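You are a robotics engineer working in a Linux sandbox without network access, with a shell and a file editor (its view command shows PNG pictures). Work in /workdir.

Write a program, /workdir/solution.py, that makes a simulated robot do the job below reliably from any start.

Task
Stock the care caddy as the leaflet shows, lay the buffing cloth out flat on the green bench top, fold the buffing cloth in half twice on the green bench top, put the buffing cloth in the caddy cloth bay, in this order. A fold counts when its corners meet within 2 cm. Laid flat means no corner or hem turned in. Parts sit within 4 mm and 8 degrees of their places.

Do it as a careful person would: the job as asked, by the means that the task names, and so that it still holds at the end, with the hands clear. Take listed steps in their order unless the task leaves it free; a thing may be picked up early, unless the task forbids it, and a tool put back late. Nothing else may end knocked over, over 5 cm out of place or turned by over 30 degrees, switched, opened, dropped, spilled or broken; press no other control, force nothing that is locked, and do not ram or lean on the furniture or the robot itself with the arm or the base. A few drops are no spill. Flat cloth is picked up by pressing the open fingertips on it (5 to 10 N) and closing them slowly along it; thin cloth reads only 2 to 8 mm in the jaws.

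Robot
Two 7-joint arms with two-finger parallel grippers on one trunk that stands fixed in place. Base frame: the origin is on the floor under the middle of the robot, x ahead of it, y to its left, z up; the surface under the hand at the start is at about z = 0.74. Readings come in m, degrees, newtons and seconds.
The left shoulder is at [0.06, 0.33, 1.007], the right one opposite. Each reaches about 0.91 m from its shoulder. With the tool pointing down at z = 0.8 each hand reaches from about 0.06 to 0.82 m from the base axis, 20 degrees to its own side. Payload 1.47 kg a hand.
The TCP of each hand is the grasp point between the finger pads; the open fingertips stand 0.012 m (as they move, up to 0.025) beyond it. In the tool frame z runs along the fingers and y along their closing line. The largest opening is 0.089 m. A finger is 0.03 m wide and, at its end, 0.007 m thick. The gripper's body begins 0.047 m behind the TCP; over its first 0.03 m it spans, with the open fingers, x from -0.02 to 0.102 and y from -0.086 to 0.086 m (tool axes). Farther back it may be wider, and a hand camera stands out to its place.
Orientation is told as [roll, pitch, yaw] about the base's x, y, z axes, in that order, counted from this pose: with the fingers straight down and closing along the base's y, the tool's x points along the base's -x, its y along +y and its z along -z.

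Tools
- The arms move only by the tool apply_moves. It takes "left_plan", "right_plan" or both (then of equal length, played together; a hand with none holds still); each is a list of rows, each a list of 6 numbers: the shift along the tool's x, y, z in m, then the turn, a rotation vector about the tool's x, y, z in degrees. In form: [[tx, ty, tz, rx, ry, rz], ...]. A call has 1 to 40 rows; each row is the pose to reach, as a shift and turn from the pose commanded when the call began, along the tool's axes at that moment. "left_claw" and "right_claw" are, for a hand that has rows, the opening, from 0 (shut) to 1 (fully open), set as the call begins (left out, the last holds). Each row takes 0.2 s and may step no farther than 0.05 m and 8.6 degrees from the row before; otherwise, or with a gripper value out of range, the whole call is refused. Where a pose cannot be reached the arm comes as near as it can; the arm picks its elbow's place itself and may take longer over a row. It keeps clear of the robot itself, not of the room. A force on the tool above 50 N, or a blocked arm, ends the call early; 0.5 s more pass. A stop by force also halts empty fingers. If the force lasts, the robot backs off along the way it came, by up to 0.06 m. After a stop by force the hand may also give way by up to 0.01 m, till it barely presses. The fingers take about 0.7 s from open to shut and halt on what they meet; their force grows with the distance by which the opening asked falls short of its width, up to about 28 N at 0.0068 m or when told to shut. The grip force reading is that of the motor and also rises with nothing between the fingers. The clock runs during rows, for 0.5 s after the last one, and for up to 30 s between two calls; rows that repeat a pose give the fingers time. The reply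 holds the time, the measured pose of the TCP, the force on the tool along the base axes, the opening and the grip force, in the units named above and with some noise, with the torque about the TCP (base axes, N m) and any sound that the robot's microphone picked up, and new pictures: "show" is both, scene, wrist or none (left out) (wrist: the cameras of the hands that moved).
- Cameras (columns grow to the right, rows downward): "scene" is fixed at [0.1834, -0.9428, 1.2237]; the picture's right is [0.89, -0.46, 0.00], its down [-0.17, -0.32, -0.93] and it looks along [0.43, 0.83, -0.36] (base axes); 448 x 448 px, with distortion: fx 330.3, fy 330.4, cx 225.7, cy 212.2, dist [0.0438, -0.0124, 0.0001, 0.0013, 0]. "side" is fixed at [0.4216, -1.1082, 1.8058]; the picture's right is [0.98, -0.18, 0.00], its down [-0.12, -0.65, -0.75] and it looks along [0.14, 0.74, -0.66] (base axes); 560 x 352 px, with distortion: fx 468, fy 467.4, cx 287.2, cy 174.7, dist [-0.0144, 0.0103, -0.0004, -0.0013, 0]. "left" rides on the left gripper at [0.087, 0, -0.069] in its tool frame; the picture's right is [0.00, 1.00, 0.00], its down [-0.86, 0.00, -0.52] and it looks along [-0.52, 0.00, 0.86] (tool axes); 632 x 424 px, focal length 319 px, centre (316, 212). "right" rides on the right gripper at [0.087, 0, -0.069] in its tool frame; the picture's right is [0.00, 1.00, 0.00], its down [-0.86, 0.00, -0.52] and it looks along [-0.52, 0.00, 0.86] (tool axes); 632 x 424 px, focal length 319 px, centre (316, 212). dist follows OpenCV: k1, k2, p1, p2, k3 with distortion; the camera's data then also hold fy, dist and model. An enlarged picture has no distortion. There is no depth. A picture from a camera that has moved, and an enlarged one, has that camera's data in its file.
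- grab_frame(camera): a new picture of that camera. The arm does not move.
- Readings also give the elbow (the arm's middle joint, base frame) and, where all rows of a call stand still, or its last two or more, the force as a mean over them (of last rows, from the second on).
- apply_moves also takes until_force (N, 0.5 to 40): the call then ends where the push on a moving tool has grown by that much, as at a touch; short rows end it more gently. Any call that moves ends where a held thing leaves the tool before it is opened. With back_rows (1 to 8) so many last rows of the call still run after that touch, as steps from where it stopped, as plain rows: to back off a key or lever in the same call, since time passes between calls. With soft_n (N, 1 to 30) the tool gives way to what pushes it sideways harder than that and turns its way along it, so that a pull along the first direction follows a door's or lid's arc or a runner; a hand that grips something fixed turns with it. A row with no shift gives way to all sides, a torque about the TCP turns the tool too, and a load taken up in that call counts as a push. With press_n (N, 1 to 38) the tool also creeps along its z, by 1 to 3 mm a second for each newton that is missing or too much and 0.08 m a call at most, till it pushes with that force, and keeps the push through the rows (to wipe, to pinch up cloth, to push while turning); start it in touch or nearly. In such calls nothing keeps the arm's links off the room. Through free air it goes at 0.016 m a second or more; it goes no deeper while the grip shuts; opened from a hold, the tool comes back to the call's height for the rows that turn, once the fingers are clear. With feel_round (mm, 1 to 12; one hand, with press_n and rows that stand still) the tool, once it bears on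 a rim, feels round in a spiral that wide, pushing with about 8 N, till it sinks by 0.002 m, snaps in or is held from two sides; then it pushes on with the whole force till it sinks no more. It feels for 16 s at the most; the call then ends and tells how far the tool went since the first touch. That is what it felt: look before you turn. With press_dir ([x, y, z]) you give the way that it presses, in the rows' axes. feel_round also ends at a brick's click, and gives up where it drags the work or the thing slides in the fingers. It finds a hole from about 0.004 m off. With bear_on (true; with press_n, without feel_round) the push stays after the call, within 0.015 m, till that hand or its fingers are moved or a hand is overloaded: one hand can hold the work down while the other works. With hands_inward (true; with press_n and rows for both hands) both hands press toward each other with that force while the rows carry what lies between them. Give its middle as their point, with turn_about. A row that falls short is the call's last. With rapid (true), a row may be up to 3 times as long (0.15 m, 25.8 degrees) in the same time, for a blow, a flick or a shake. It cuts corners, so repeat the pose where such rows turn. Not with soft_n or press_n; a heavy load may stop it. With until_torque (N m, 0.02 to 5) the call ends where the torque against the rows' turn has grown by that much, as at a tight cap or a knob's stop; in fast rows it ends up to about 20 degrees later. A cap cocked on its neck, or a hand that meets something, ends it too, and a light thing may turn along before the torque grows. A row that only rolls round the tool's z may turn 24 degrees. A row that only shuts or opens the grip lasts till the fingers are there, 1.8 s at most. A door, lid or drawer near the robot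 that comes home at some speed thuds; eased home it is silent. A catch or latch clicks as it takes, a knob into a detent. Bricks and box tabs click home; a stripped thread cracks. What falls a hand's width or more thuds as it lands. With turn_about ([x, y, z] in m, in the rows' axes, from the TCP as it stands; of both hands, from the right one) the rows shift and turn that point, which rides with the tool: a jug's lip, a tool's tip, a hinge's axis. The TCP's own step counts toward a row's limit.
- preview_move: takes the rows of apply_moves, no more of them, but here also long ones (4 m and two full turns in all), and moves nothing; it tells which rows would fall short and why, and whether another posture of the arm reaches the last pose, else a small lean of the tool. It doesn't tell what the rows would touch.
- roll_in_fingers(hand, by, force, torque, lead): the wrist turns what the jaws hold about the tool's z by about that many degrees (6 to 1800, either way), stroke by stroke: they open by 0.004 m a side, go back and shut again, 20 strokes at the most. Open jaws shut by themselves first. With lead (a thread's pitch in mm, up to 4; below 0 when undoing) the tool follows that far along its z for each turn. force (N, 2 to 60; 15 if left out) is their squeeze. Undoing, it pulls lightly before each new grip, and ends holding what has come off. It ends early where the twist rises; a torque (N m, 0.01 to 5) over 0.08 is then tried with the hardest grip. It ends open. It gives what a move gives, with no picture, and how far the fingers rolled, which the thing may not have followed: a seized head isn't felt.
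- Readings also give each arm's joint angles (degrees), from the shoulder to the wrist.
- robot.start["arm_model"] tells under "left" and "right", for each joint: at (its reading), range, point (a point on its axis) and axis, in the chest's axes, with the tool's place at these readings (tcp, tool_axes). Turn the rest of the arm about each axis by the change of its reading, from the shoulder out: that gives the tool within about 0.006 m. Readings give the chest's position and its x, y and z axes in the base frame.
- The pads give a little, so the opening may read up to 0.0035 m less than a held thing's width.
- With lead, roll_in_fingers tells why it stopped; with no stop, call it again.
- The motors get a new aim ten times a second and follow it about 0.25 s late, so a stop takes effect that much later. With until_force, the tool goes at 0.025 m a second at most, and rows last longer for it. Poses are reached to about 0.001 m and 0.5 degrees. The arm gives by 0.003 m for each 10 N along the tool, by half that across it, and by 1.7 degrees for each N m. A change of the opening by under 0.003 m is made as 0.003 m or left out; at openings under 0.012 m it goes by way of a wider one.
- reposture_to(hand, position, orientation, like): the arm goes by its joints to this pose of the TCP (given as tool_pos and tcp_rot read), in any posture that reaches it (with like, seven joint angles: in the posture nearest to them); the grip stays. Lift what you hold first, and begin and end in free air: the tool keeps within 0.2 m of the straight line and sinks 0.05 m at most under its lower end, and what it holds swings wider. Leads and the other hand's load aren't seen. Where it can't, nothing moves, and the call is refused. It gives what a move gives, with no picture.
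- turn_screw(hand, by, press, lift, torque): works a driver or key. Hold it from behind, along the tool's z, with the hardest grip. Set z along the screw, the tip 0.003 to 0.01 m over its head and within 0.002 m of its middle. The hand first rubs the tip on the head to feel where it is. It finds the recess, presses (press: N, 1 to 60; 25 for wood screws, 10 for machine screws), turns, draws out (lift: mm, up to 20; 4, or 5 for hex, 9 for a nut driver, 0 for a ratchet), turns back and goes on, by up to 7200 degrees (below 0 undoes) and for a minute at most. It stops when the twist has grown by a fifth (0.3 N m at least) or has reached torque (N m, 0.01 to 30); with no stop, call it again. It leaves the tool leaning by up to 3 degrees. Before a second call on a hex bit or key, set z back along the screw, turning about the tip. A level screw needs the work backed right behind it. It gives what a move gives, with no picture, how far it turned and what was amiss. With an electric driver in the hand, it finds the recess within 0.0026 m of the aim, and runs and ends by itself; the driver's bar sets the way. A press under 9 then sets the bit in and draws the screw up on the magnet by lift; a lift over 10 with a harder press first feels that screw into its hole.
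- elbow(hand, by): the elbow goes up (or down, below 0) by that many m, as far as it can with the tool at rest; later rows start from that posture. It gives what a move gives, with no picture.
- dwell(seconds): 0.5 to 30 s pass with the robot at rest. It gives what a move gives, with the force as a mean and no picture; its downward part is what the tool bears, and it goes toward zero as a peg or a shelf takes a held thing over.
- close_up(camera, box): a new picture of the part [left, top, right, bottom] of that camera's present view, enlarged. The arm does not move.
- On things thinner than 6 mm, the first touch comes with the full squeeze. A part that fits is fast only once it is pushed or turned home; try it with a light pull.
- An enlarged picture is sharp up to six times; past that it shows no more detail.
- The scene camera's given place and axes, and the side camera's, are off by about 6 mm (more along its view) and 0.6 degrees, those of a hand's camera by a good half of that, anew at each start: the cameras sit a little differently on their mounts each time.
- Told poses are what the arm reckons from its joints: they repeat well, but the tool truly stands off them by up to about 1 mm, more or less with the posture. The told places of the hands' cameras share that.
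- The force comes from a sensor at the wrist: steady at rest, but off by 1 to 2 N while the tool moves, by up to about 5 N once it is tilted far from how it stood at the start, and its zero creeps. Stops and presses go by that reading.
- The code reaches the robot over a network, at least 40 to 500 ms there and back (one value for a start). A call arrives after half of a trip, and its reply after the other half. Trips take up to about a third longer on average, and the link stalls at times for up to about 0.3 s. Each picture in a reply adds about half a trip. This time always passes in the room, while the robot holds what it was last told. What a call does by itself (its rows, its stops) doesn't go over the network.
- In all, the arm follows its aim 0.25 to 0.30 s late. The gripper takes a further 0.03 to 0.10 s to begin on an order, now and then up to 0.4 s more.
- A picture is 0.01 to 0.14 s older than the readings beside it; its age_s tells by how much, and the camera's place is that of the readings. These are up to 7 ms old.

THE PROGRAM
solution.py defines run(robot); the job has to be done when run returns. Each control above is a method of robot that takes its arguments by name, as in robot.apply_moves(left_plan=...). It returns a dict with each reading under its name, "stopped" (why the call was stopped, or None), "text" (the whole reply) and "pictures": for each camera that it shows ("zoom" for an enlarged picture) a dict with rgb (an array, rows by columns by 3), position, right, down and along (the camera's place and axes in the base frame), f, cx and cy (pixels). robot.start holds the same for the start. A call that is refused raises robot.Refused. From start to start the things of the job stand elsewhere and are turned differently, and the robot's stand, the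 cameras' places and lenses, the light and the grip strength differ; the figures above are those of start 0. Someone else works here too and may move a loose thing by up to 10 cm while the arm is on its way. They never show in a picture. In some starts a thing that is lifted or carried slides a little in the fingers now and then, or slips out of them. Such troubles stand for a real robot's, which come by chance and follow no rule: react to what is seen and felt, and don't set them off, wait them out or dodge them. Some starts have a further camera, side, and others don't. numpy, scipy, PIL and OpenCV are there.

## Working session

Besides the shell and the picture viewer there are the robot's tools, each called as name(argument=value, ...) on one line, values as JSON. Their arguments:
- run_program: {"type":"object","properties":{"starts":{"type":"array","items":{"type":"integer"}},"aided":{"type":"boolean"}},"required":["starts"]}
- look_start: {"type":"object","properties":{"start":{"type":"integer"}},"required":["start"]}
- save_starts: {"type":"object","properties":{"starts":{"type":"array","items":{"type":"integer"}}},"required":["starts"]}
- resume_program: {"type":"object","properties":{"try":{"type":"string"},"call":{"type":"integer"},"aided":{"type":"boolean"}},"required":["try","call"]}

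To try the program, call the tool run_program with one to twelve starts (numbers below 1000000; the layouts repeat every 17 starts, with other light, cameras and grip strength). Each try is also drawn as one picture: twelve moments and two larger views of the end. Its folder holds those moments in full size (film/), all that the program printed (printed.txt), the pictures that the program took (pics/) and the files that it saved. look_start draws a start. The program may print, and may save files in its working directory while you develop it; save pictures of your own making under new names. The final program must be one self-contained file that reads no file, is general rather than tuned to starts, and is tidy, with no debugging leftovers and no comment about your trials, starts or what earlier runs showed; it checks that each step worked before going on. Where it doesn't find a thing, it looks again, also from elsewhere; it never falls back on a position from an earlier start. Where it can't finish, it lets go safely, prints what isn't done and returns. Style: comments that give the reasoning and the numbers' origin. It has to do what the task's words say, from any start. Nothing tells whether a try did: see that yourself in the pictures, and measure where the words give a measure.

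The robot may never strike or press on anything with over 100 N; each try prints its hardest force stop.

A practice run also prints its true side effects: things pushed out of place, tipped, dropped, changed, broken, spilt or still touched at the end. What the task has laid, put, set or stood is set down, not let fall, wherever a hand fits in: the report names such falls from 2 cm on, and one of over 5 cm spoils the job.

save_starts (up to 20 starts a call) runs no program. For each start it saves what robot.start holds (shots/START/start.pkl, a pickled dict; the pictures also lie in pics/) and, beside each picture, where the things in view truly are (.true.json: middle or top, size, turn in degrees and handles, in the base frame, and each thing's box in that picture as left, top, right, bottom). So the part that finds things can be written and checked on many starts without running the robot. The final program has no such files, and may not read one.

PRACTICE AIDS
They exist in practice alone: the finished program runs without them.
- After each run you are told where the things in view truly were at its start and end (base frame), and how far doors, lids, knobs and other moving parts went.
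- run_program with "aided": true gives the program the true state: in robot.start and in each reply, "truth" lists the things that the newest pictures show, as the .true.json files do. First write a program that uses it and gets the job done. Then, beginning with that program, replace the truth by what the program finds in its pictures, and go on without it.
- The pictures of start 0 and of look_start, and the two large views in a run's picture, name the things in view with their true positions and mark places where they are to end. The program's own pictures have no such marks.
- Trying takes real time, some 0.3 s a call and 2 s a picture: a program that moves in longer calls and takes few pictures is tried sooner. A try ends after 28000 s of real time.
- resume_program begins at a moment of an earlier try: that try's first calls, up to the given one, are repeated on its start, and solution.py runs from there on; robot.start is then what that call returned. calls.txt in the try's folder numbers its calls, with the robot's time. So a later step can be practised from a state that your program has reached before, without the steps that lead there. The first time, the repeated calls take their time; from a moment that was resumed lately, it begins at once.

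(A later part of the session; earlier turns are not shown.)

```bash
cd /workdir; cat dev/f_cloth.py; cat dev/h_run.py dev/c1.py dev/quiet.py dev/r1.py dev/dbg.py
```

```text
# ---------------------------------------------------------------------------
# The cloth as seen from above
# ---------------------------------------------------------------------------
SIDE = 0.294        # the cloth is a square of this side (measured in pictures)


def cross2(a, b):
    return a[..., 0] * b[..., 1] - a[..., 1] * b[..., 0]


class Tip:
    """A point that sticks out of the outline. `inward` halves its angle, and
    `merit` is near 1 for one of the cloth's own corners that lies flat and alone."""

    def __init__(self, point, inward, angle, merit):
        self.point, self.inward, self.angle, self.merit = point, inward, angle, merit


class Outline:
    """The cloth's outline on the level z: `points` run round it 1 mm apart, counter-clockwise."""

    CELL = 0.001

    def __init__(self, view, pixels, mask, z):
        self.view, self.pixels, self.z = view, pixels, z
        self.sight = cv2.erode(mask, np.ones((5, 5)), borderValue=0)
        rim = max(cv2.findContours(pixels, cv2.RETR_EXTERNAL, cv2.CHAIN_APPROX_NONE)[0], key=len)[:, 0]
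        self.whole = view.sample(self.sight, rim).min() > 0.5
        points = ndimage.gaussian_filter1d(view.onto(rim, z)[:, :2], 1.0, axis=0, mode="wrap")
        self.area = cross2(points, np.roll(points, -1, 0)).sum() / 2
        points, self.area = points[::1 if self.area > 0 else -1], abs(self.area)
        closed = np.vstack([points, points[:1]])
        run = np.r_[0, np.cumsum(np.linalg.norm(np.diff(closed, axis=0), axis=1))]
        steps = np.arange(0, run[-1], self.CELL)
        self.points = np.stack([np.interp(steps, run, closed[:, i]) for i in (0, 1)], 1)
        self.middle = at((self.points.min(0) + self.points.max(0)) / 2, z)
        moments = cv2.moments(self.points.astype(np.float32) * 1000)
        self.centre = np.array([moments["m10"] / moments["m00"] / 1000, moments["m01"] / moments["m00"] / 1000, z])

    @staticmethod
    def paint(view, mask, wood):
        """The cloth's pixels, or None. Its rounded edges shine pale, so the orange is grown by a little
        into whatever is redder than green. The caddy's `wood` has the same hue, but not half the colour."""
        red, green, blue = cv2.split(view.smooth)
        orange = (view.hue > 14) & (view.hue < 40) & (view.saturation > 0.52) & (mask > 0.5)
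        pure = orange & (view.saturation > 0.8) & (red - blue > 0.9)
        if not pure.any():
            return None
        orange &= ~wood | ((view.saturation > 0.7) & (red - blue > 0.55 * np.median((red - blue)[pure])))
        orange = cv2.morphologyEx(orange.astype(np.uint8), cv2.MORPH_OPEN, np.ones((3, 3)))
        reach = 2 * int(view.f / 110) + 1
        pixels = orange | (cv2.dilate(orange, np.ones((reach, reach))) & (red > 1.1 * green) & (mask > 0.5) & ~wood)
        pixels = cv2.morphologyEx(pixels, cv2.MORPH_CLOSE, np.ones((reach, reach)))     # over the shade in a crease
        count, labels, stats, _ = cv2.connectedComponentsWithStats(pixels)
        if count < 2 or stats[1:, cv2.CC_STAT_AREA].max() < (view.f / 15) ** 2:
            return None
        return ndimage.binary_fill_holes(labels == 1 + np.argmax(stats[1:, cv2.CC_STAT_AREA])).astype(np.uint8)

    def covers(self, points):
        return self.view.sample(self.pixels.astype(np.float32), self.view.project(points))

    def bite(self, point, closing, opening):
        """The place nearest to the point where fingers that close along that heading
        stand wholly on the cloth (they are 7 mm thick and 30 mm wide); or None."""
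        along, across = (opening / 2 + 0.011) * heading(closing), heading(closing + 90)
        probes = np.array([a * along + b * across for a, b in
                           ((1, 0.005), (1, -0.005), (-1, 0.005), (-1, -0.005), (0, 0.015), (0, -0.015))])
        places = at(point, self.z) + level_grid((-0.07, -0.07), (0.07, 0.07), 0.0015, 0).reshape(-1, 3)
        places = places[self.covers(places[:, None] + probes).min(1) > 0.5]
        return places[np.argmin(np.linalg.norm(places - point, axis=1))] if len(places) else None

    def creased(self, point, radius=0.018):
        """The share of the cloth round this point that is a hem or crease lying over other cloth. There
        the brightness changes by over 3 % in a millimetre; on smooth cloth by half that at most."""
        patch = self.view.project(point + level_grid((-radius,) * 2, (radius,) * 2, 0.0005, 0))
        bright = cv2.GaussianBlur(self.view.sample(self.view.log, patch)[..., :2].mean(2), (0, 0), 1.4)
        inner = cv2.erode(self.view.sample(self.pixels, patch), cv2.getStructuringElement(cv2.MORPH_ELLIPSE, (13, 13)))
        return ((np.hypot(*np.gradient(bright)) > 0.015) * inner).sum() / max(inner.sum(), 400)

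    def seams(self):
        """The points (0.7 mm apart) where a hem or a ridge shows within the outline. A hem is a line of 1 to 2 mm
        that is a few per cent darker or paler; summed over 20 mm, it stands well out of the grain."""
        cell = 0.0007
        grid = level_grid(self.points.min(0), self.points.max(0), cell, self.z)
        pixels = self.view.project(grid)
        inside = self.view.sample(self.pixels * self.sight, pixels) > 0.99
        depth = cv2.distanceTransform(np.pad(inside, 1).astype(np.uint8), cv2.DIST_L2, 3)[1:-1, 1:-1] * cell
        bright = self.view.sample(self.view.log, pixels)[..., :2].mean(2)
        inner = (depth > 0.003).astype(np.float32)
        fine, coarse = (cv2.GaussianBlur(bright * inner, (0, 0), s) / (cv2.GaussianBlur(inner, (0, 0), s) + 1e-6) for s in (1, 3))
        normals = np.array([heading(angle) for angle in range(0, 180, 12)])
        offsets, lines = np.indices((31, 31)).transpose(1, 2, 0) - 15, []
        for normal in normals[:, :2]:
            kernel = np.exp(-(offsets @ normal) ** 2 / 1.2 - cross2(offsets, normal) ** 2 / 128)
            lines.append(np.abs(cv2.filter2D((fine - coarse) * inner, -1, kernel / kernel.sum())))
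        strength = np.max(lines, 0) * (depth > 0.006)
        grain = np.median(strength[depth > 0.006])
        labels, count = ndimage.label(strength > 2.1 * grain, np.ones((3, 3)))
        found = np.r_[False, ndimage.maximum(strength, labels, np.arange(1, count + 1)) > 3.2 * grain][labels]
        return grid[found]

    def flaps(self):
        """Where a hem may lie turned in, the likeliest first: near each corner and the middle of each side, a point
        0.018 m within the seams there (room for two fingertips), and the heading outward across them."""
        seams, flaps = self.seams(), []
        corners = np.c_[cv2.boxPoints(cv2.minAreaRect(self.points.astype(np.float32))), np.full(4, self.z)]
        for site, radius in [(c, 0.1) for c in corners] + [(m, 0.075) for m in (corners + np.roll(corners, 1, 0)) / 2]:
            near = seams[np.linalg.norm(seams - site, axis=1) < radius]
            if len(near) > 200:
                middle = near.mean(0)
                along, way = np.linalg.svd(near - middle, full_matrices=False)[2][:2]
                way *= np.sign(way @ (middle - self.centre))
                lane = near[np.abs((near - middle) @ along) < 0.018] - middle
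                if len(lane):
                    flaps.append((len(near) * radius ** 3, middle + (np.percentile(lane @ way, 3) - 0.018) * way, bearing(way)))
        return [flap for _, *flap in sorted(flaps, key=lambda f: -f[0])]

    def tips(self):
        """Every bulge of the outline. An own corner has straight hems that meet sharply at a
        right angle, and no crease close by; where a fold ends, the outline is rounded."""
        points, count = self.points, len(self.points)
        back, ahead = np.roll(points, 9, 0) - points, np.roll(points, -9, 0) - points
        angles = np.degrees(np.arctan2(cross2(ahead, back), (ahead * back).sum(1))) % 360
        sharpest = (angles == ndimage.minimum_filter1d(angles, 17, mode="wrap")) & (angles < 152)
        tips = []
        clear = self.view.sample(self.sight, self.view.project(np.c_[points, np.full(count, self.z)])) > 0.99
        for i in np.flatnonzero(sharpest & ndimage.minimum_filter1d(clear, 21, mode="wrap")):
            ways, feet, bends = [], [], []
            for sense in (1, -1):
                hem = points[(i + sense * np.arange(3, 20)) % count]
                _, spread, axes = np.linalg.svd(hem - hem.mean(0))
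                ways.append(axes[0] * np.sign(axes[0] @ (hem[-1] - hem[0])))
                feet.append(hem.mean(0))
                bends.append(spread[1] / np.sqrt(len(hem)))
            angle = np.degrees(np.arctan2(cross2(*ways), ways[0] @ ways[1])) % 360
            inward = at(turn(UP, np.radians(angle / 2))[:2, :2] @ ways[0], 0)
            meet = feet[0] + ways[0] * cross2(feet[1] - feet[0], ways[1]) / max(cross2(*ways), 0.2)
            blunt = np.linalg.norm(points - meet, axis=1).min()
            creased = self.creased(at(points[i], self.z) + 0.018 * inward)
            merit = np.exp(-((angle - 90) / 25) ** 2 - (max(blunt - 0.0012, 0) / 0.0015) ** 2
                           - (max(bends) / 0.0008) ** 2 - (creased / 0.15) ** 2)
            tip = Tip(at(meet if blunt < 0.003 else points[i], self.z), inward, angle, merit)
            tip.info = blunt, max(bends), creased
            tips.append(tip)
        return tips

    def middles(self):
        """The middles of the quadrangle's sides; each lies before the corner of the same number."""
        corners = self.quadrangle()[0]
        return (corners + np.roll(corners, 1, 0)) / 2

    def quadrangle(self):
        """The four corners of the quadrangle that follows the outline best, in its
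        order, and how far from it the outline strays at most."""
        hull = cv2.convexHull(self.points.astype(np.float32))
        corners = cv2.boxPoints(cv2.minAreaRect(hull)).astype(float)
        corners = corners[::1 if cross2(corners[1] - corners[0], corners[2] - corners[1]) > 0 else -1]
        for _ in range(3):
            ways = np.array([unit(b - a) for a, b in zip(corners, np.roll(corners, -1, 0))])
            nearest = np.argmin(np.abs(cross2(ways, self.points[:, None] - corners)), 1)
            if np.bincount(nearest, minlength=4).min() < 20:
                return np.c_[corners, np.full(4, self.z)], 1.0
            lines = [cv2.fitLine(self.points[nearest == k].astype(np.float32) * 1000, cv2.DIST_HUBER, 0, 0.01, 0.01)[:, 0]
                     for k in range(4)]
            corners = np.array([a[2:] + a[:2] * cross2(b[2:] - a[2:], b[:2]) / cross2(a[:2], b[:2])
                                for a, b in zip(np.roll(lines, 1, 0), lines)], float) / 1000
        ways = np.array([unit(b - a) for a, b in zip(corners, np.roll(corners, -1, 0))])
        stray = np.abs(cross2(ways, self.points[:, None] - corners)).min(1).max()
        missing = np.linalg.norm(self.points[:, None] - corners, axis=2).min(0).max()
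        return np.c_[corners, np.full(4, self.z)], max(stray, missing)


# ---------------------------------------------------------------------------
# The job
# ---------------------------------------------------------------------------
def run(robot):
    bench = Bench(robot)
    try:
        bench.look_round()
        Stocker(bench).stock()
        Cloth(bench).stow()
    except (Failed, robot.Refused) as trouble:
        print(f"Not done: {trouble}.")
    for hand in HANDS:
        bench.park(hand)
VAR={}
def _snap(s,tag):
    g=s.rig; cam='side' if 'side' in g.robot.start['pictures'] or getattr(g,'hasside',False) else 'scene'
    if not hasattr(g,'sv'): g.sv=View(g.robot.start['pictures'].get(cam) or g.call('grab_frame',camera=cam)['pictures'][cam])
    hs=list(s.holding) or None
    c=np.mean([s.fingertip(h) for h in hs],0) if hs else s.spot.copy(); c=(c+at(s.middle,(c[2]+BENCH)/2))/2
    u=g.sv.project(c); r=g.sv.f*0.22/np.linalg.norm(c-g.sv.pos); H,W=g.sv.rgb.shape[:2]
    u=np.clip(u,[1.5*r,r],[W-1.5*r,H-r])
    p=g.call('close_up',camera=cam,box=[int(u[0]-1.5*r),int(u[1]-r),int(u[0]+1.5*r),int(u[1]+r)])['pictures']['zoom']
    pickle.dump(dict(pic=p,truth=dict(g.truth)),open(f'x{g.n:03d}_{tag}.pkl','wb'))
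class TimeUp(Exception): pass
def _cd(s,tag,hands,*a):
    r=s.rig.now; f=lambda v:np.round(np.array(v)*1e3).astype(int).tolist()
    if tag=='sides':
        o=a[0]; q,stray=o.quadrangle(); t=s.rig.truth.get('buffing cloth')
        print(f"#{s.rig.n} t={r['clock']:.0f} LOOK folds={s.folds} open={o.area/SIDE**2:.2f} whole={o.whole} bay={int(s.in_bay(o))} neat={int(_neat(s,o,s.folds or 0))} sides",f(np.linalg.norm(q-np.roll(q,1,0),axis=1)),'stray',f(stray),'mid',f(o.centre[:2]),*(['truth',f(t['own_corners']),t['lies_open'],t['top_z'],'apart',_apart(t['own_corners'],s.folds)] if t else []))
        if time.time()-s.rig.t0>VAR.get('real',1e9): raise TimeUp()
        return
    if tag not in ('carried','open','op','up'): print(f"#{s.rig.n} t={r['clock']:.0f} {tag}",*[f"{h[0]}{f(s.fingertip(h))} yaw{bearing(-s.rig.pose(h)[1][:,0])%360:.0f} ln{np.degrees(np.arccos(-s.rig.pose(h)[1][2,2])):.0f} sw{np.degrees(Chain.swivel(s.rig.chain[h].forward(s.rig.joints()[h])[2])):.0f} F{r[h+'_wrist_force']} w{r[h+'_gripper_width']*1e3:.1f}" for h in hands],*[f(x) for x in a])
    if tag in SNAP and s.folds: _snap(s,tag)
    if tag in WRIST and s.folds:
        for h in hands:
            p=s.rig.call('close_up',camera=h,box=[106,100,526,380])['pictures']['zoom']; pickle.dump(dict(pic=p),open(f'w{s.rig.n:03d}_{tag}_{h[0]}.pkl','wb'))
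SNAP=(); WRIST=('scoop',)
Fingers.debug=_cd; Fingers.variant=lambda s,k,d:VAR.get(k,d)
_neat=Cloth.neat
def _tneat(s,o,folds):
    t=s.rig.truth.get('buffing cloth')
    if not folds or not t or not VAR.get('truth'): return _neat(s,o,folds)
    return _apart(t['own_corners'],folds)<=VAR['truth'] and abs(o.area/SIDE**2*2**folds-1)<0.2
Cloth.neat=_tneat
def run(robot):
    b=Bench(robot); g=b.rig
    try:
        b.look_round(); print('cad',b.caddy.pose*[1e3,1e3,57.3],round(b.caddy.misfit,2),[p.key for p in b.parts if p.pose is None],b.front,g.wall_y)
        Stocker(b).stock()
    except Exception: print(traceback.format_exc()[-900:])
    try:
        print('CLOTH',g.n); c=Cloth(b)
        while True:
            c.stow(); print('DONE')
            if not VAR.get('loop'): break
            c.folds=None
    except TimeUp: c.set_down()
    except Exception: print(traceback.format_exc()[-900:])
    for h in HANDS: b.park(h)
    print('rt',round(time.time()-g.t0),g.now['clock'],[p.key for p in b.parts if not p.seated])

def _apart(C,folds):
    C=np.array(C); D=cdist(C,C)*1e3
    return round(D.max()) if folds==2 else round(min(max(D[0,1],D[2,3]),max(D[0,3],D[1,2]))) if folds==1 else ''
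# all prints go to a file, not to the reply
import builtins
_lf=open('log.txt','w')
def print(*a,**k): k.pop('flush',0); builtins.print(*a,file=_lf,flush=True,**k)
def _tr(s,g):
    t=s.rig.truth.get(g.part.name)
    if not t: return ''
    f,a=g.part_at(*s.rig.pose('right')); return (np.array(t['centre'])-f-a[:,2]*g.part.shape.height/2)@s.rig.pose('right')[1]*1e3,t['tilt']
def _d0(s,L):
    g=L['grasp']; print(f"#{s.rig.n} {g.part.key} up={g.part.upright()} yaw{g.yaw} p{g.pitch} sure={g.part.sure:.2f} low",(L['pose'][0]-g.part.pose[0])@L['rot']*1e3,round(L['agreed'],2),L['stopped'] or '')
def _d(s,L):
    g=L['grasp']; print(f"     held w={s.rig.opening('right')} dy={s.dy*1e3:.1f}",L['values']*[1e3,57.3],'match %.2f still %.2f'%(L['match'],L['still']),'true',*_tr(s,g))
def _d2(s,L):
    g=L['grasp']; f=g.part_at(*s.rig.pose('right'))[0]; print('     in:',L['miss'][:2]*1e3,(f-L['seat'])*1e3,'misfit',round(s.bench.misfit,2),'t',s.rig.now['clock'])
Stocker.debug=_d; Stocker.debug2=_d2; Stocker.debug0=_d0
def run(robot):
    b=Bench(robot)
    try:
        b.look_round(); print('cad',b.caddy.pose*[1e3,1e3,57.3],round(b.caddy.misfit,2),[p.key for p in b.parts if p.pose is None])
        Stocker(b).stock()
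    except Exception: print(traceback.format_exc()[-600:])
    print('rt',round(time.time()-b.rig.t0),b.rig.now['clock'],[p.key for p in b.parts if not p.seated])


# ======================= DEBUG =======================
import time,pickle,traceback
np.set_printoptions(precision=1,suppress=True,linewidth=170)
_Rig=Rig
class Rig(_Rig):
    def __init__(s,robot):
        super().__init__(robot); s.truth={}; s.t0=time.time(); s.n=0; s.note(robot.start); s.tag=''; s.log=[]
    def note(s,r):
        for t in r.get('truth') or []: s.truth[t['name']]=t
    def call(s,name,**a):
        if name=='reposture_to' and np.abs(np.radians(a['like'])-s.joints()[a['hand']]).max()>1: print('   WIDE',s.n+1,a['hand'],np.degrees(s.joints()[a['hand']]).round(),np.round(a['like']),a['position'])
        try: r=super().call(name,**a)
        except s.robot.Refused as e: print('   REFUSED',name,e,a.get('hand'),a.get('like'),np.degrees(s.joints()[a.get('hand','left')])); raise
        s.note(r); s.n+=1
        if 'other arm' in r['text']: print('   ARMS',round(s.room(s.joints(),[]),3),[np.degrees(q).round().tolist() for q in s.joints().values()])
        for l in r['text'].split('\n'):
            if not l.startswith(('left_','right_','clock','chest','stops so far','taken','left joints allow','right joints allow')) and 'times; it has' not in l and 'as much as was asked' not in l and l.strip(): s.log.append(f'{s.n} {l}'); QUIET and any(q in l for q in QUIET) or print('   !',s.n,l[:160])
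        return r
    def say(s,tag,h):
        r=s.now
        print(f"#{s.n} {tag} t={r['clock']} rt={time.time()-s.t0:.0f} {h[0]} p={r[h+'_tool_pos']} F={r[h+'_wrist_force']} w={r[h+'_gripper_width']} g={r[h+'_finger_force']} sw={np.degrees(Chain.swivel(s.chain[h].forward(s.joints()[h])[2])):.0f}",flush=True)
    def cloth(s):
        t=s.truth['buffing cloth']; print('  cloth',t['own_corners'],t['lies_open'],t['top_z']); return np.array(t['own_corners'])
    def play(s,paths,**k):
        try: return super().play(paths,**k)
        except Failed:
            J=s.joints(); rows=s.rows({h:s.pose(h) for h in paths},paths,0.04,10.)
            for ps in zip(*rows.values()):
                J2=dict(J,**{h:s.chain[h].solve(J[h],*p) for h,p in zip(rows,ps)}); bad=any(q is None for q in J2.values())
                if bad or s.slack(J2,rows)<0 or s.room(J2,rows)<0.008:
                    print('   WHY',list(rows),[(p[0]*1000).round() for p in ps],[np.degrees(q).round() for q in J.values()],None if bad else (round(s.slack(J2,rows),2),round(s.room(J2,rows),3))); break
                J=J2
            raise
QUIET=['head pan','hardest press']
_hand_view=hand_view
def hand_view(rig,hand,reply=None):
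    reply=reply or rig.call('grab_frame',camera=hand)
    v=_hand_view(rig,hand,reply); v.n=rig.n
    import sys
    pickle.dump(dict(pic=reply['pictures'].get('zoom') or reply['pictures'][hand],hand=hand,mount=rig.mount[hand],light=v.light,read={k:x for k,x in rig.now.items() if k not in('pictures','text')},truth=dict(rig.truth),who=sys._getframe(1).f_code.co_name),open(f'p{rig.n:03d}{hand[0]}.pkl','wb'))
    return v
```

```bash
cd /workdir; cat dev/d_bench.py; cat dev/t_plan.py; cat dev/sum.py
```

```text
# ---------------------------------------------------------------------------
# What is known of the room, and getting about in it
# ---------------------------------------------------------------------------
HOVER = 0.90        # TCP height at which the fingertips clear the tallest bottle by 0.02 m


class Bench:
    """Looks round, keeps track of the things, and takes the hands from place to place."""

    def __init__(self, robot):
        self.rig = Rig(robot)
        self.steps = leaflet_steps()
        self.parts = sum(self.steps, [])
        self.caddy = self.leaflet = self.front = self.heap = None
        self.views = [hand_view(self.rig, hand, robot.start) for hand in HANDS]
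        self.map_room()

    # -- the room ---------------------------------------------------------------
    def map_room(self):
        """The bench's edges, the leaflet and the caddy, from the pictures so far."""
        front, left = green_edges(self.views)
        self.front = self.front if front is None else front
        if left is not None:
            self.rig.wall_y = left - 0.012      # the edge is good to that much
        self.leaflet = Leaflet.find(self.views)
        self.rig.obstacles = [] if self.leaflet is None else Leaflet.blocks(self.leaflet)
        self.caddy = self.caddy or Caddy.find(self.views)

    def get_ready(self):
        """The hands start with joint 7 near its end, where the elbows would swing out. The left elbow has
        to pass the upright to get to its place; with the hand high and well out, that swings it least."""
        rig = self.rig
        rig.play({"left": [(at((0.48, rig.pose("left")[0][1]), 1.07), attitude(150))],
                  "right": [(rig.pose("right")[0], attitude(-120))]})
        for hand in HANDS:
            rig.swing_elbow(hand)

    def look_round(self):
        """Get the arms ready, find the caddy and measure the cameras' mounts on it."""
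        rig = self.rig
        self.get_ready()
        if rig.wall_y is None:
            self.views.append(self.look_from("left", [(rig.pose("left")[0], attitude(90))]))
            self.map_room()
        self.park("left")
        for spot in ((0.55, -0.15), (0.55, 0.1), (0.5, -0.4)):
            if self.caddy is None:
                self.views.append(self.overview("right", spot, 0.42))
                self.map_room()
        if self.caddy is None:
            raise Failed("the caddy is not to be seen")
        self.calibrate()
        self.views.append(self.overview("right", self.caddy.point((-0.10, 0.06), BENCH), 0.42))
        self.map_room()
        for part in self.parts:
            best = 0.0
            for view in self.views[::-1]:
                pose, value = part.find(view, self.mask(view, part), self.floor()) if best < 0.6 else (None, 0)
                if pose is not None and value > best:
                    part.pose, best = pose, value

    def calibrate(self):
        """Pockets leave 1 mm of play and the camera's place is told to 3.5 mm only.
        Seen from three sides, the caddy's edges give both its pose and that error."""
        centre = self.caddy.point((0, -0.08), HOVER + 0.01)
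        azimuth = bearing(centre - self.rig.chain["right"].shoulder)
        views = [self.look_from("right", [self.leant("right", centre - back * heading(yaw), attitude(yaw))
                                          for back in (0.0, 0.03, -0.03, 0.06)])
                 for yaw in azimuth + np.array([290, 180, 70])]
        self.caddy = Caddy.find(views, self.caddy.pose[:2])
        if self.caddy is None:
            raise Failed("the caddy is not to be seen")
        self.caddy.fit(views)
        self.rig.mount["right"] = self.caddy.fit(views, mount=np.zeros(6))
        self.views[HANDS.index("right")].seat(self.rig.mount["right"])
        self.views += views

    # -- getting about ----------------------------------------------------------
    def leant(self, hand, pos, rot):
        """The pose, with the fingers leant outward (or, close by, inward) as
        far as the arm's reach needs; or None."""
        outward = at(pos - self.rig.chain[hand].shoulder, 0)
        for lean in np.radians([0, 10, 20, 30]) * np.sign(np.linalg.norm(outward) - 0.45):
            pose = pos, turn(np.cross(unit(outward), UP), lean) @ rot
            if self.rig.fits(hand, [pose]):
                return pose
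        return None

    def travel(self, hand, pose, **options):
        """Go to a pose above the things on the bench; if the straight way is barred,
        by way of a point where the arm and the wrist are in the middle of their ranges."""
        rig, shoulder = self.rig, self.rig.chain[hand].shoulder
        pos, rot = rig.pose(hand)
        # Toward the middle of its reach an arm always has more room.
        ease = unit(at(pos - shoulder, 0)) * np.sign(0.5 - np.linalg.norm((pos - shoulder)[:2]))
        if pos[2] < HOVER - 0.05:
            rig.insist({hand: [self.leant(hand, at(pos, HOVER), rot) or (at(pos, HOVER), rot)]},
                       {hand: [(at(pos + 0.08 * ease, HOVER), rot)]})

        def via(end, height):
            azimuth = bearing(end[0] - shoulder)
            point = at(shoulder + 0.42 * heading(azimuth), max(end[0][2], height))
            point[1] = min(point[1], (rig.wall_y or 1) - 0.2)
            return point, attitude(azimuth + 180)

        for _ in range(3):
            usual = rig.swing_elbow(hand, tolerance=25 if hand == "right" else 60)
            start = rig.pose(hand)
            paths = [[pose]] + [[via(end, height) for end in ends] + [pose]
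                                for height in (0.98, 1.12) for ends in ([pose], [start], [start, pose])]
            path = next((path for path in paths if usual and rig.prepare({hand: path})), None)
            if path is not None or not rig.fits(hand, [pose]):
                break
            # It is boxed in at the edge of its range.
            print("   BOXED", hand)
            middle = via(start, 1.1)[0], attitude(bearing(-start[1][:, 0]))
            rig.insist({hand: [between(start, middle, 0.5, 0)[:2]]}, {hand: [(start[0] + 0.08 * ease, start[1])]},
                       step=0.015, degrees=4)
        reply = rig.play({hand: path or [pose]}, **options)
        if reply["stopped"] or np.linalg.norm(rig.pose(hand)[0] - pose[0]) > 0.01:
            raise Failed(f"the {hand} hand did not get to {np.round(pose[0], 3)}")

    def park(self, hand):
        """Out of the other hand's way and sight."""
        y = min(0.48, (self.rig.wall_y or 0.45) - 0.11) if hand == "left" else -0.3
        pos = np.array([0.38, y, 1.0])
        if np.linalg.norm(self.rig.pose(hand)[0] - pos) > 0.02:
            self.travel(hand, (pos, attitude(180)), grip=0.03)
            self.rig.swing_elbow(hand, tolerance=30)

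    def stand_back(self):
        """Park both hands. Either may be in the other's way at first."""
        for hand in ("right", "left") * 2:
            with contextlib.suppress(Failed, self.rig.robot.Refused):
                self.park(hand)

    def look_from(self, hand, poses):
        """A picture from the first of these poses that the arm can take."""
        for pose in poses:
            if pose is not None and self.rig.fits(hand, [pose]):
                self.travel(hand, pose, hold=1)
                return hand_view(self.rig, hand)
        raise Failed(f"the {hand} hand cannot get its camera there")

    def overview(self, hand, spot, height, yaws=(180, 150, 210, 120, 240), lean=18):
        """A picture from `height` above the bench, nearly straight down on the spot."""
        poses = []
        for back in (0.0, 0.05, 0.1, 0.15):
            for yaw in yaws:
                rot = attitude(yaw, lean, yaw + 180)
                eye = at(spot, BENCH + height) - (back, 0, 0)
                poses.append((eye - rot @ CAMERA_AT, rot))
        return self.look_from(hand, poses)

    # -- the things -------------------------------------------------------------
    def floor(self, near=None, radius=0.0):
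        """Points 4 mm apart where a loose part can be: on the bench, on the caddy or in its bay."""
        points = level_grid(*REACHED, 0.004, BENCH).reshape(-1, 3)
        if near is not None:
            points = points[np.linalg.norm(points[:, :2] - near[:2], axis=1) < radius]
        # The bench goes on 0.02 m in front of its green top.
        keep = ((points[:, 0] > (self.front or 0) - 0.015) & (points[:, 1] < (self.rig.wall_y or 1))
                & (np.abs(points[:, 1] - self.caddy.pose[1] - 0.1) < 0.5))
        for block in self.rig.obstacles:
            keep &= block.distance(points) > 0.006
        points[:, 2] = self.caddy.height(points)
        return points[keep]

    def mask(self, view, but=None):
        """The picture without the leaflet, and without the parts that stand in front of `but`."""
        def away(part):
            return np.inf if part is None or part.pose is None else np.linalg.norm((part.pose[0] - view.pos)[:2])

        bodies = [block.points() for block in self.rig.obstacles]
        if but is not None and but.shape.main == "grey" and self.front is not None:
            # The room's floor, seen past the bench's front, is grey too.
            bodies.append(level_grid((self.front - 0.62, -1), (self.front, 1), 0.04, BENCH).reshape(-1, 3))
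        for part in self.parts:
            if away(part) < away(but):
                bodies += part.shape.bodies(*part.pose)
        return view.without(bodies, margin=2)

    def note_parts(self, view, parts, fallen=False):
        """Update these parts' poses from a picture; gives those that it shows."""
        shown = []
        for part in parts:
            mask, found = self.mask(view, part), (None, 0)
            if part.pose is not None:
                middle = part.block().centre
                found = part.find(view, mask, self.floor(middle, 0.012), not part.upright())
            if found[0] is None:
                found = max((part.find(view, mask, self.floor(), f) for f in {False, fallen}), key=lambda r: r[1])
            if found[0] is not None:
                part.pose, part.sure = found
                shown.append(part)
        return shown

    def hunt(self, part, last=None):
        """Look for a part, standing or fallen, from one place after another."""
        last = last if part.pose is None else part.pose[0]
        part.pose = None
        spots = [self.caddy.point(xy, BENCH) for xy in ((-0.15, -0.08), (-0.1, 0.25), (0.05, -0.15))]
        for yaws in ((180, 150, 210), (100, 120, 80), (270, 250, 290)):
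            for spot in ([] if last is None else [last + 0.09 * heading(yaws[0] + 180)]) + spots:
                try:
                    view = self.overview("right", spot, 0.34, yaws, lean=8)
                except Failed:
                    continue
                self.note_parts(view, [p for p in self.parts if p is not part and not p.seated])
                if self.note_parts(view, [part], fallen=True):
                    return
        raise Failed(f"the {part.name} is not to be seen")

    def clearance(self, points, poses, but=None):
        """The least distance of these points, taken to each of the poses, from the
        other things. The caddy and the bench count 0.01 m more: nothing there tips over."""
        points = np.vstack([pos + points @ rot.T for pos, rot in poses])
        blocks = self.rig.obstacles + [p.block() for p in self.parts if p is not but and p.pose is not None]
        firm = min(self.caddy.distance(points).min(), points[:, 2].min() - BENCH)
        return min([block.distance(points).min() for block in blocks] + [firm + 0.01 * (firm > 0.001)])

    def free_spots(self, part):
        """A few places on the green top, near the part, that are well clear of everything else."""
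        points = level_grid((self.front + 0.05, self.caddy.pose[1] - 0.2),
                            (self.caddy.pose[0] + 0.05, self.caddy.pose[1] + 0.35), 0.02, BENCH).reshape(-1, 3)
        blocks = self.rig.obstacles + [p.block() for p in self.parts if p is not part and p.pose is not None]
        room = np.min([block.distance(points) for block in blocks + [self.caddy]], 0)
        merit = np.minimum(room, 0.07) - 0.1 * np.linalg.norm(points - part.pose[0], axis=1)
        spots = []
        for point in points[np.argsort(-merit)]:
            if len(spots) < 4 and all(np.linalg.norm(point - spot) > 0.05 for spot in spots):
                spots.append(point)
        return spots

    def recheck_caddy(self, view):
        """Fit the caddy's pose afresh to a close picture. False, with the caddy
        found anew, if it is not where it was."""
        filled, mask = [p.key for p in self.parts if p.seated], self.mask(view)
        fresh = Caddy(self.caddy.pose)
        fresh.fit([view], [mask], filled)
        if fresh.misfit > 0.6:
            fresh = Caddy.find([view], self.caddy.pose[:2]) or fresh
            fresh.fit([view], [mask], filled)
        moved = np.linalg.norm((fresh.pose - self.caddy.pose) * (1, 1, 0.1))
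        self.misfit = fresh.misfit
        if fresh.misfit < 0.6:
            self.caddy = fresh
            for part in self.parts:
                part.pose = part.seat(fresh) if part.seated else part.pose
        return moved < 0.004 or fresh.misfit > 0.6

    def check_caddy(self):
        """Look whether someone has moved the caddy; if so, look again where it is now."""
        self.park("left")
        for _ in range(3):
            if self.recheck_caddy(self.overview("right", self.caddy.point((0, 0), BENCH), 0.38)):
                return

    def shows_seated(self, view, part):
        """Whether the part's edges above the rim are where they are when it stands in its pocket."""
        seat, mask = part.seat(self.caddy), self.mask(view, part)
        pose, agreed = part.refine(view, mask, seat, 0.004, part.depth + 0.001)
        likeness = part.shape.likeness(view, pose[0][None], pose[1], mask, part.depth + 0.001)[0]
        print('     seat',part.key,(pose[0]-seat[0])*1e3,round(agreed,2),round(likeness,2))
        return agreed > 0.4 and likeness > 0.2 and np.linalg.norm(pose[0] - seat[0]) < 0.0025
import os
exec(open('/workdir/dev/fake.py').read())
VAR=eval(os.environ.get("VAR","{}")); Cloth.variant=lambda s,k,d:VAR.get(k,d)
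def dbg(s,tag,hands,*a):
    if tag in('chose','fold','away','wipe','again','trail','join'): print(' ',tag,*[(np.array(x)*1e3).round().astype(int).tolist() for x in (a if tag=='wipe' else a[-1:])],end='')
    if tag=='stretched': print(' span%.2f'%(s.rig.pose('left')[0][1]-s.rig.pose('right')[0][1]),end='')
    if tag in('shut','scoop','laid','trailed'): print('  ',*[f"{h[0]}:yaw{bearing(-s.rig.pose(h)[1][:,0])%360:.0f} ln{np.degrees(np.arccos(-s.rig.pose(h)[1][2,2])):.0f} sw{np.degrees(Chain.swivel(s.rig.chain[h].forward(s.rig.joints()[h])[2])):.0f}" for h in hands],end='')
Cloth.debug=dbg
def mk(poly,only=None):
    c=np.mean(poly,0); R=attitude(180); v=View(dict(rgb=np.full((600,600,3),100,np.uint8),f=500,cx=300,cy=300,position=at(c,1.24),right=[0,-1,0],down=[-1,0,0],along=[0,0,-1]))
    px=np.zeros((600,600),np.uint8); cv2.fillPoly(px,[v.project(np.array([at(p,BENCH) for p in poly])).round().astype(np.int32)],1)
    o=Outline(v,px,v.free,BENCH+0.002); T=o.tips()
    if only is not None:
        T=[t for t in T if min(np.linalg.norm(t.point-poly[i]) for i in only)<0.02]
        for t in T: t.merit=0.9
    o.tips=lambda:T; return o
Bench.recheck_caddy=lambda s,v:True; hand_view0=hand_view
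def hand_view(rig,hand,reply=None): return hand_view0(rig,hand,reply) if reply else None
W=os.environ.get('W','dlwf')
for n in map(int,sys.argv[1:]):
    r,b,g=setup(n); c=Cloth(b); print('\nstart',n,round(c.front,3),round(c.right,3),b.leaflet,end='')
    def look():
        if not c.holding: b.park('left')
        P=c.viewpoint(c.spot); b.travel('right',P); print(' view',(P[0]+P[1]@CAMERA_AT-c.spot)[:2].round(2),end='')
    def step(name,f,w=0.003):
        t=time.time(); t1=r.t; k=r.rep; print('\n ',name,end=''); r.least=w
        try: look(); x=f()
        except Failed as e: print(' FAILED',e,end=''); c.holding=[]
        else: print(' ->',x,end='')
        print(f' cpu{time.time()-t:.1f} sim{r.t-t1:.0f} rep{r.rep-k}',end='')
    h=at(r.T['buffing cloth']['centre'],BENCH); m=c.middle; S=SIDE/2
    H=[h+(0.03,0.12,0),h+(-0.06,0.02,0),h+(-0.02,-0.1,0),h+(0.06,-0.02,0)]
    if 'd' in W:
        for k,sd in ((0,1),(1,-1),(2,1),(3,-1),('bay',1)):
            bay=b.caddy.point(Caddy.BAY,BENCH)
            step('draw',lambda:c.draw_out(mk(H,[k]) if k!='bay' else mk([bay+0.07*np.array(v) for v in ((1,1,0),(1,-1,0),(-1,-1,0),(-1,1,0))],[2])))
            if not c.holding: continue
            t,hd=c.trail_points(); u=unit(hd-t); v=np.cross(UP,u)*sd; B=hd-0.22*u+0.11*v
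            D=[hd,B,B-0.05*u-0.09*v,t,t+0.15*u-0.03*v]
            for _ in range(k if k!='bay' else 0): step('again',lambda:c.take_second(mk(D,[0])))
            step('join%d'%sd,lambda:c.take_second(mk(D,[1]))); c.set_down()
    C=[m+(-S,S,0),m+(-S,-S,0),m+(S,-S,0),m+(S,S,0)]
    for nm,only in (('near',(0,1)),('far',(2,3)))*('l' in W): step(nm,lambda:c.lay_out(mk(C,only)))
    def rect(t,w,a,b): u=np.cross(w,UP); return [t+i*a/2*w+j*b/2*u for i,j in ((1,1),(1,-1),(-1,-1),(-1,1))]
    def wp(fl):
        o=mk(C); o.flaps=lambda:fl; c.wiped=[]; return c.wipe(o)
    if 'w' in W:
        step('wipefar',lambda:wp([(m+(S-0.08,s*(S-0.04),0),0) for s in (1,-1)]))
        step('wipenear',lambda:wp([(m+(-S+0.06,s*(S-0.04),0),180) for s in (1,-1)]))
        for i in range(4): step('wipec%d'%i,lambda:wp([(m+0.72*(C[i]-m),bearing(C[i]-m))]))
    if 'f' in W:
      for a in eval(os.environ.get('A','[0]')):
        w=heading(a); c.folds=0; step('fold1',lambda:c.fold_first(mk(rect(m+(float(os.environ.get('DX',0)),0,0),w,SIDE,SIDE))))
        if c.folds==1: step('fold2',lambda:c.fold_again(mk(rect(c.spot,c.spines[0],S,SIDE))),0.006)
        if c.folds==2: step('bay',lambda:c.put_away(mk(rect(c.spot,w,S,S))),0.01)
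import sys,glob,re
for d in sorted(glob.glob(f'/workdir/runs/{sys.argv[1]}_*'),key=lambda s:int(s.split('start')[1])):
    out=[]
    for l in open(d+'/log.txt'):
        if 'LOOK' in l:
            m=re.search(r'folds=(\w+) open=([\d.]+)',l); a=re.search(r'apart (\d+)',l); n='neat=1' in l
            out.append(('B' if 'bay=1' in l else 'F'+m[1]+':' if m[1]!='None' else '')+(m[2].lstrip('0') if not a else '('+a[1]+')')+('*' if n else ''))
        elif ' chose ' in l:
            v=eval('['+l.split('] [')[-1]); out.append(('a' if v[0] else 'I')+('<' if v[1]<0 else '>')+('c' if v[2]>270 else 's' if v[2]<200 else ''))
        elif ' wipe ' in l: out.append('W%d'%l.count('['))
        elif ' fold ' in l: out.append('fold')
        elif ' again ' in l: out.append('again')
        elif ' away ' in l: out.append('away')
        elif ' trail ' in l: out.append('T')
        elif ' trailed ' in l: out.append('t')
        elif ' join ' in l: out.append('J')
        elif ' stretched' in l: out[-1]+='+'
        elif 'With the cloth' in l:
            s='!!'+l[16:60].strip()
            if s not in out[-2:]: out.append(s)
        elif 'BOXED' in l: out.append('BOX') if 'BOX' not in out[-2:] else 0
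        elif l.startswith('DONE'): out.append('DONE')
        elif l.startswith('rt'): out.append(l.strip())
        elif 'Error' in l or 'Failed:' in l: out.append('['+l.strip()[-60:]+']')
    print(d.split('/')[-1],' '.join(out))
```

```bash
cd /workdir; cat dev/fake.py; W=df timeout 500 python3 dev/t_plan.py 2; python3 dev/sum.py 098
```

```text
# kinematic stand-in for the robot, for trying plans offline
import sys,pickle,glob,json,time
exec(''.join(open(f).read() for f in sorted(glob.glob('/workdir/dev/[a-h]_*.py'))))
np.set_printoptions(precision=3,suppress=True,linewidth=170)
class Fake:
    def __init__(s,n):
        s.start=pickle.load(open(f'/workdir/shots/{n}/start.pkl','rb')); s.T={}
        for f in glob.glob(f'/workdir/shots/{n}/pics/*.true.json'):
            for t in json.load(open(f))['things']: s.T[t['name']]=t
        s.ch={h:Chain(s.start['arm_model'][h],np.array(s.start['chest position'])) for h in HANDS}
        s.q={h:np.radians(s.start[h+'_joint angles']) for h in HANDS}; s.w={h:0.089 for h in HANDS}; s.t=0; s.rep=0
    def read(s):
        r=dict(stopped=None,text='',clock=s.t)
        for h in HANDS:
            p,R=s.ch[h].forward(s.q[h])[:2]
            r.update({h+'_tool_pos':p.tolist(),h+'_tcp_rot':Rotation.from_matrix(R@FINGERS_DOWN).as_euler('xyz',degrees=True).tolist(),h+'_joint angles':np.degrees(s.q[h]).tolist(),h+'_gripper_width':max(s.w[h],getattr(s,"least",0.007)),h+'_wrist_force':[0,0,0]})
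        return r
    def apply_moves(s,**k):
        for h in HANDS:
            if h+'_plan' in k:
                p,R=s.ch[h].forward(s.q[h])[:2]; rows=k[h+'_plan']
                if k.get('until_force')==2.0: rows=rows[:3]
                for row in rows:
                    q=s.ch[h].solve(s.q[h],p+R@row[:3],R@Rotation.from_rotvec(row[3:],degrees=True).as_matrix(),rounds=20); s.q[h]=s.q[h] if q is None else q
                if h+'_claw' in k: s.w[h]=k[h+'_claw']*0.089
        s.t+=0.2*len(rows)+0.7
        return s.read()
    def reposture_to(s,hand,position,orientation,like):
        s.q[hand]=np.radians(like); s.t+=2; s.rep+=1; return s.read()
def setup(n):
    r=Fake(n); b=Bench(r); g=b.rig; c=r.T['care caddy']['centre']; b.caddy=Caddy([c[0],c[1],0]); b.front=c[0]-0.254; g.wall_y=c[1]+0.667
    for p in b.parts: p.pose=p.seat(b.caddy); p.seated=True
    b.get_ready()
    b.park('left'); return r,b,g

start 2 0.328 0.014 [ 0.795 -0.02  -0.157]
  draw view [ 0.06 -0.05]  trail [0, 900]   l:yaw345 ln0 sw-65   l:yaw170 ln0 sw-23 -> None cpu0.7 sim25 rep0
  join1 view [ 0.06 -0.08]  join [900]   r:yaw235 ln0 sw-1 span0.25   l:yaw270 ln0 sw-53 r:yaw270 ln0 sw1 -> None cpu1.2 sim30 rep1
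  draw view [ 0.06 -0.08]  trail [0, 900]   l:yaw78 ln0 sw-29   l:yaw170 ln0 sw-47 -> None cpu0.8 sim33 rep3
  again view [ 0.06 -0.08]   l:yaw260 ln0 sw-68 -> None cpu0.3 sim14 rep1
  join-1 view [ 0.06 -0.08]  join [900]   r:yaw291 ln0 sw-1 span0.25   l:yaw270 ln0 sw-39 r:yaw270 ln0 sw3 -> None cpu2.0 sim43 rep7
  draw view [0.06 0.03]  trail [0, 900]   l:yaw167 ln0 sw-39   l:yaw170 ln0 sw-26 -> None cpu0.9 sim33 rep4
  again view [ 0.06 -0.08]   l:yaw260 ln0 sw-44 -> None cpu0.3 sim14 rep1
  again view [ 0.06 -0.08]   l:yaw80 ln0 sw-31 -> None cpu0.6 sim26 rep6
  join1 view [ 0.06 -0.08]  join [900]   r:yaw280 ln0 sw-1 span0.24   l:yaw90 ln0 sw-40 r:yaw315 ln0 sw1 -> None cpu1.8 sim32 rep2
  draw view [ 0.06 -0.08]  trail [0, 900]   l:yaw253 ln0 sw-60   l:yaw170 ln0 sw-32 -> None cpu0.7 sim31 rep2
  again view [ 0.06 -0.08]   l:yaw260 ln0 sw-54 -> None cpu0.3 sim12 rep0
  again view [ 0.06 -0.08]   l:yaw80 ln0 sw-31 -> None cpu0.6 sim20 rep3
  again view [ 0.06 -0.08] -> None cpu0.2 sim8 rep0
  join-1 view [ 0.06 -0.08] -> None cpu0.3 sim14 rep2
  draw view [ 0.06 -0.08]  trail [0, 900]   l:yaw135 ln0 sw20   l:yaw170 ln0 sw0 -> None cpu1.0 sim27 rep3
  join1 view [0.06 0.  ]  join [900]   r:yaw235 ln0 sw-1 span0.25   l:yaw270 ln0 sw-60 r:yaw270 ln0 sw1 -> None cpu1.5 sim38 rep5
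  fold1 view [ 0.06 -0.08]  fold [0]   l:yaw270 ln2 sw-33 r:yaw270 ln2 sw0   r:yaw270 ln0 sw2 l:yaw270 ln0 sw-44 -> True cpu0.9 sim41 rep3
  fold2 view [-0.02 -0.01]  again [6]   l:yaw180 ln7 sw-34   l:yaw180 ln0 sw-27 -> True cpu1.4 sim41 rep3
  bay view [-0.02 -0.09]  away [0, -90]   r:yaw180 ln10 sw4   r:yaw270 ln0 sw-3 -> True cpu2.3 sim46 rep2098_start17 .26 T t .15 .24 T t .25 BOX .35 I>+ .35 T t .38 .45 I>c+ .74 W2 .78 W1+ .77 W1 .79 W1 .82 W1+++ .83 W1 .83 I>c+ .88 W2 .88 W2 .97 W1 .98* fold F1:(23)* W1 F1:(23)* W1++++ F1:(23)* I>c+ .57 I<+ .50 I<+ .54 I<+ .82 rt 1336 998.5 []
098_start18 [<run_path>.Failed: the hand cannot get at the fret eraser] .21 T t .07 .21 T t .32 .37 I<+ .34 T t .24 .28 T t .30 .41 a>c+ .55 I>c+ .44 T t .32 t .28 t .36 .49 I<+ .86 W2 .89 W2 1.01* fold F0:.97* fold F1:(11)* again F1:(12) again F1:(20) again F1:(25) W1 F1:(18)* again F1:(23) W1 F1:(19)* rt 1313 864.5 ['eraser', 'brush']
098_start19 .24 T t .19 .27 T t .36 .42 T t .40 .44 T t .33 .43 T t .30 .35 T t .23 .30 T t .33 .40 T t .47 .52 T t .30 .36 T t .42 .48 I<+ .60 I< BOX+ .75 W2 .80 W1 .88 W1 .90 W1 .91 W1 .92 W1 .85 I<+ .88 rt 1312 901.3 []
098_start20 .23 T t .40 BOX .45 T t .40 .47 T t .25 .32 T t .30 BOX .35 T t .34 BOX .38 I>c+ .52 I>c+ .86 W2 .91 W2 .99* fold F1:(11)* again F1:(22) again F2:(24)* W1 F2:(23)* W1 F2:(22)* T t .27 BOX .30 T .31 T .32 T t .19 rt 1352 863.0 []
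098_start21 .24 T t .39 .45 T t .32 .36 T t .28 .34 I>c+ .89 W1 .88 W1 .85 I>c+ .87 W2 1.01* I<+ .87 W2 .91 W2 .98 W1 .99* fold F1:(11)* again F2:(21)* away F2:(78) T t .25 BOX !!there is no clear way for the left arm. [<run_path>.Failed: the cloth is not folded and in its bay] BOX
098_start22 .21 T t .25 .35 T t .23 .34 T t .19 .27 T t .43 .52 a>s+ .39 T t .31 .45 T t .34 .42 T t .27 .41 T t .20 .30 I<+ .47 I<+ .70 I>c+ .75 W2+ .76 W1 .76 I>c+ .85 W2 .92 W1 .99* rt 1305 844.9 []
098_start24 .24 T t .57 .60 I>c+ .72 W2++++ .76 W2++++ .79 W1 .83 W1 .87 W1 .82 I>c+ .87 W2 1.00* fold F0:.98 W2 F0:1.00 W1 BOX F0:1.00 I<+ .91 W1 .92 W1 1.00 W2 1.01 W1 1.00 I<+ .86 W2 .89 W2 .92 W1 BOX !!the right hand did not get to [0.4 0.2 1.2]. [<run_path>.Failed: the cloth is not folded and in its bay] rt 1278 953.3 []
098_start25 .21 T t .51 !!there is no clear way for the left arm. [<run_path>.Failed: the cloth is not folded and in its bay]
098_start29 .20 T t !!the right hand did not get to [0.4 0.2 1.2]. .26 T t !!the right hand did not get to [0.4 0.2 1.2]. .38 T t !!the right hand did not get to [0.4 0.2 1.2]. .29 T t .34 .36 I>s+ .26 T t .26 .30 T t !!the right hand did not get to [0.4 0.2 1.2]. .29 T t !!the right hand did not get to [0.4 0.2 1.2]. .36 T t !!the right hand did not get to [0.4 0.2 1.2]. .31 T t .29 .32 T t .40 .42 T t !!the right hand did not get to [0.4 0.2 1.2]. .37 T t !!the right hand did not get to [0.4 0.2 1.2]. .40 T t !!the right hand did not get to [0.4 0.2 1.2]. .29 rt 1311 761.4 []
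098_start31 .22 T t .17 BOX !!there is no clear way for the left arm. [<run_path>.Failed: the cloth is not folded and in its bay] BOX
098_start32 .20 T t .23 .28 T t .30 .42 [ror: can't multiply sequence by non-int of type 'numpy.bool'] rt 314 242.7 []
098_start33 .25 T t .23 BOX !!there is no clear way for the left arm. [<run_path>.Failed: the cloth is not folded and in its bay] BOX
```

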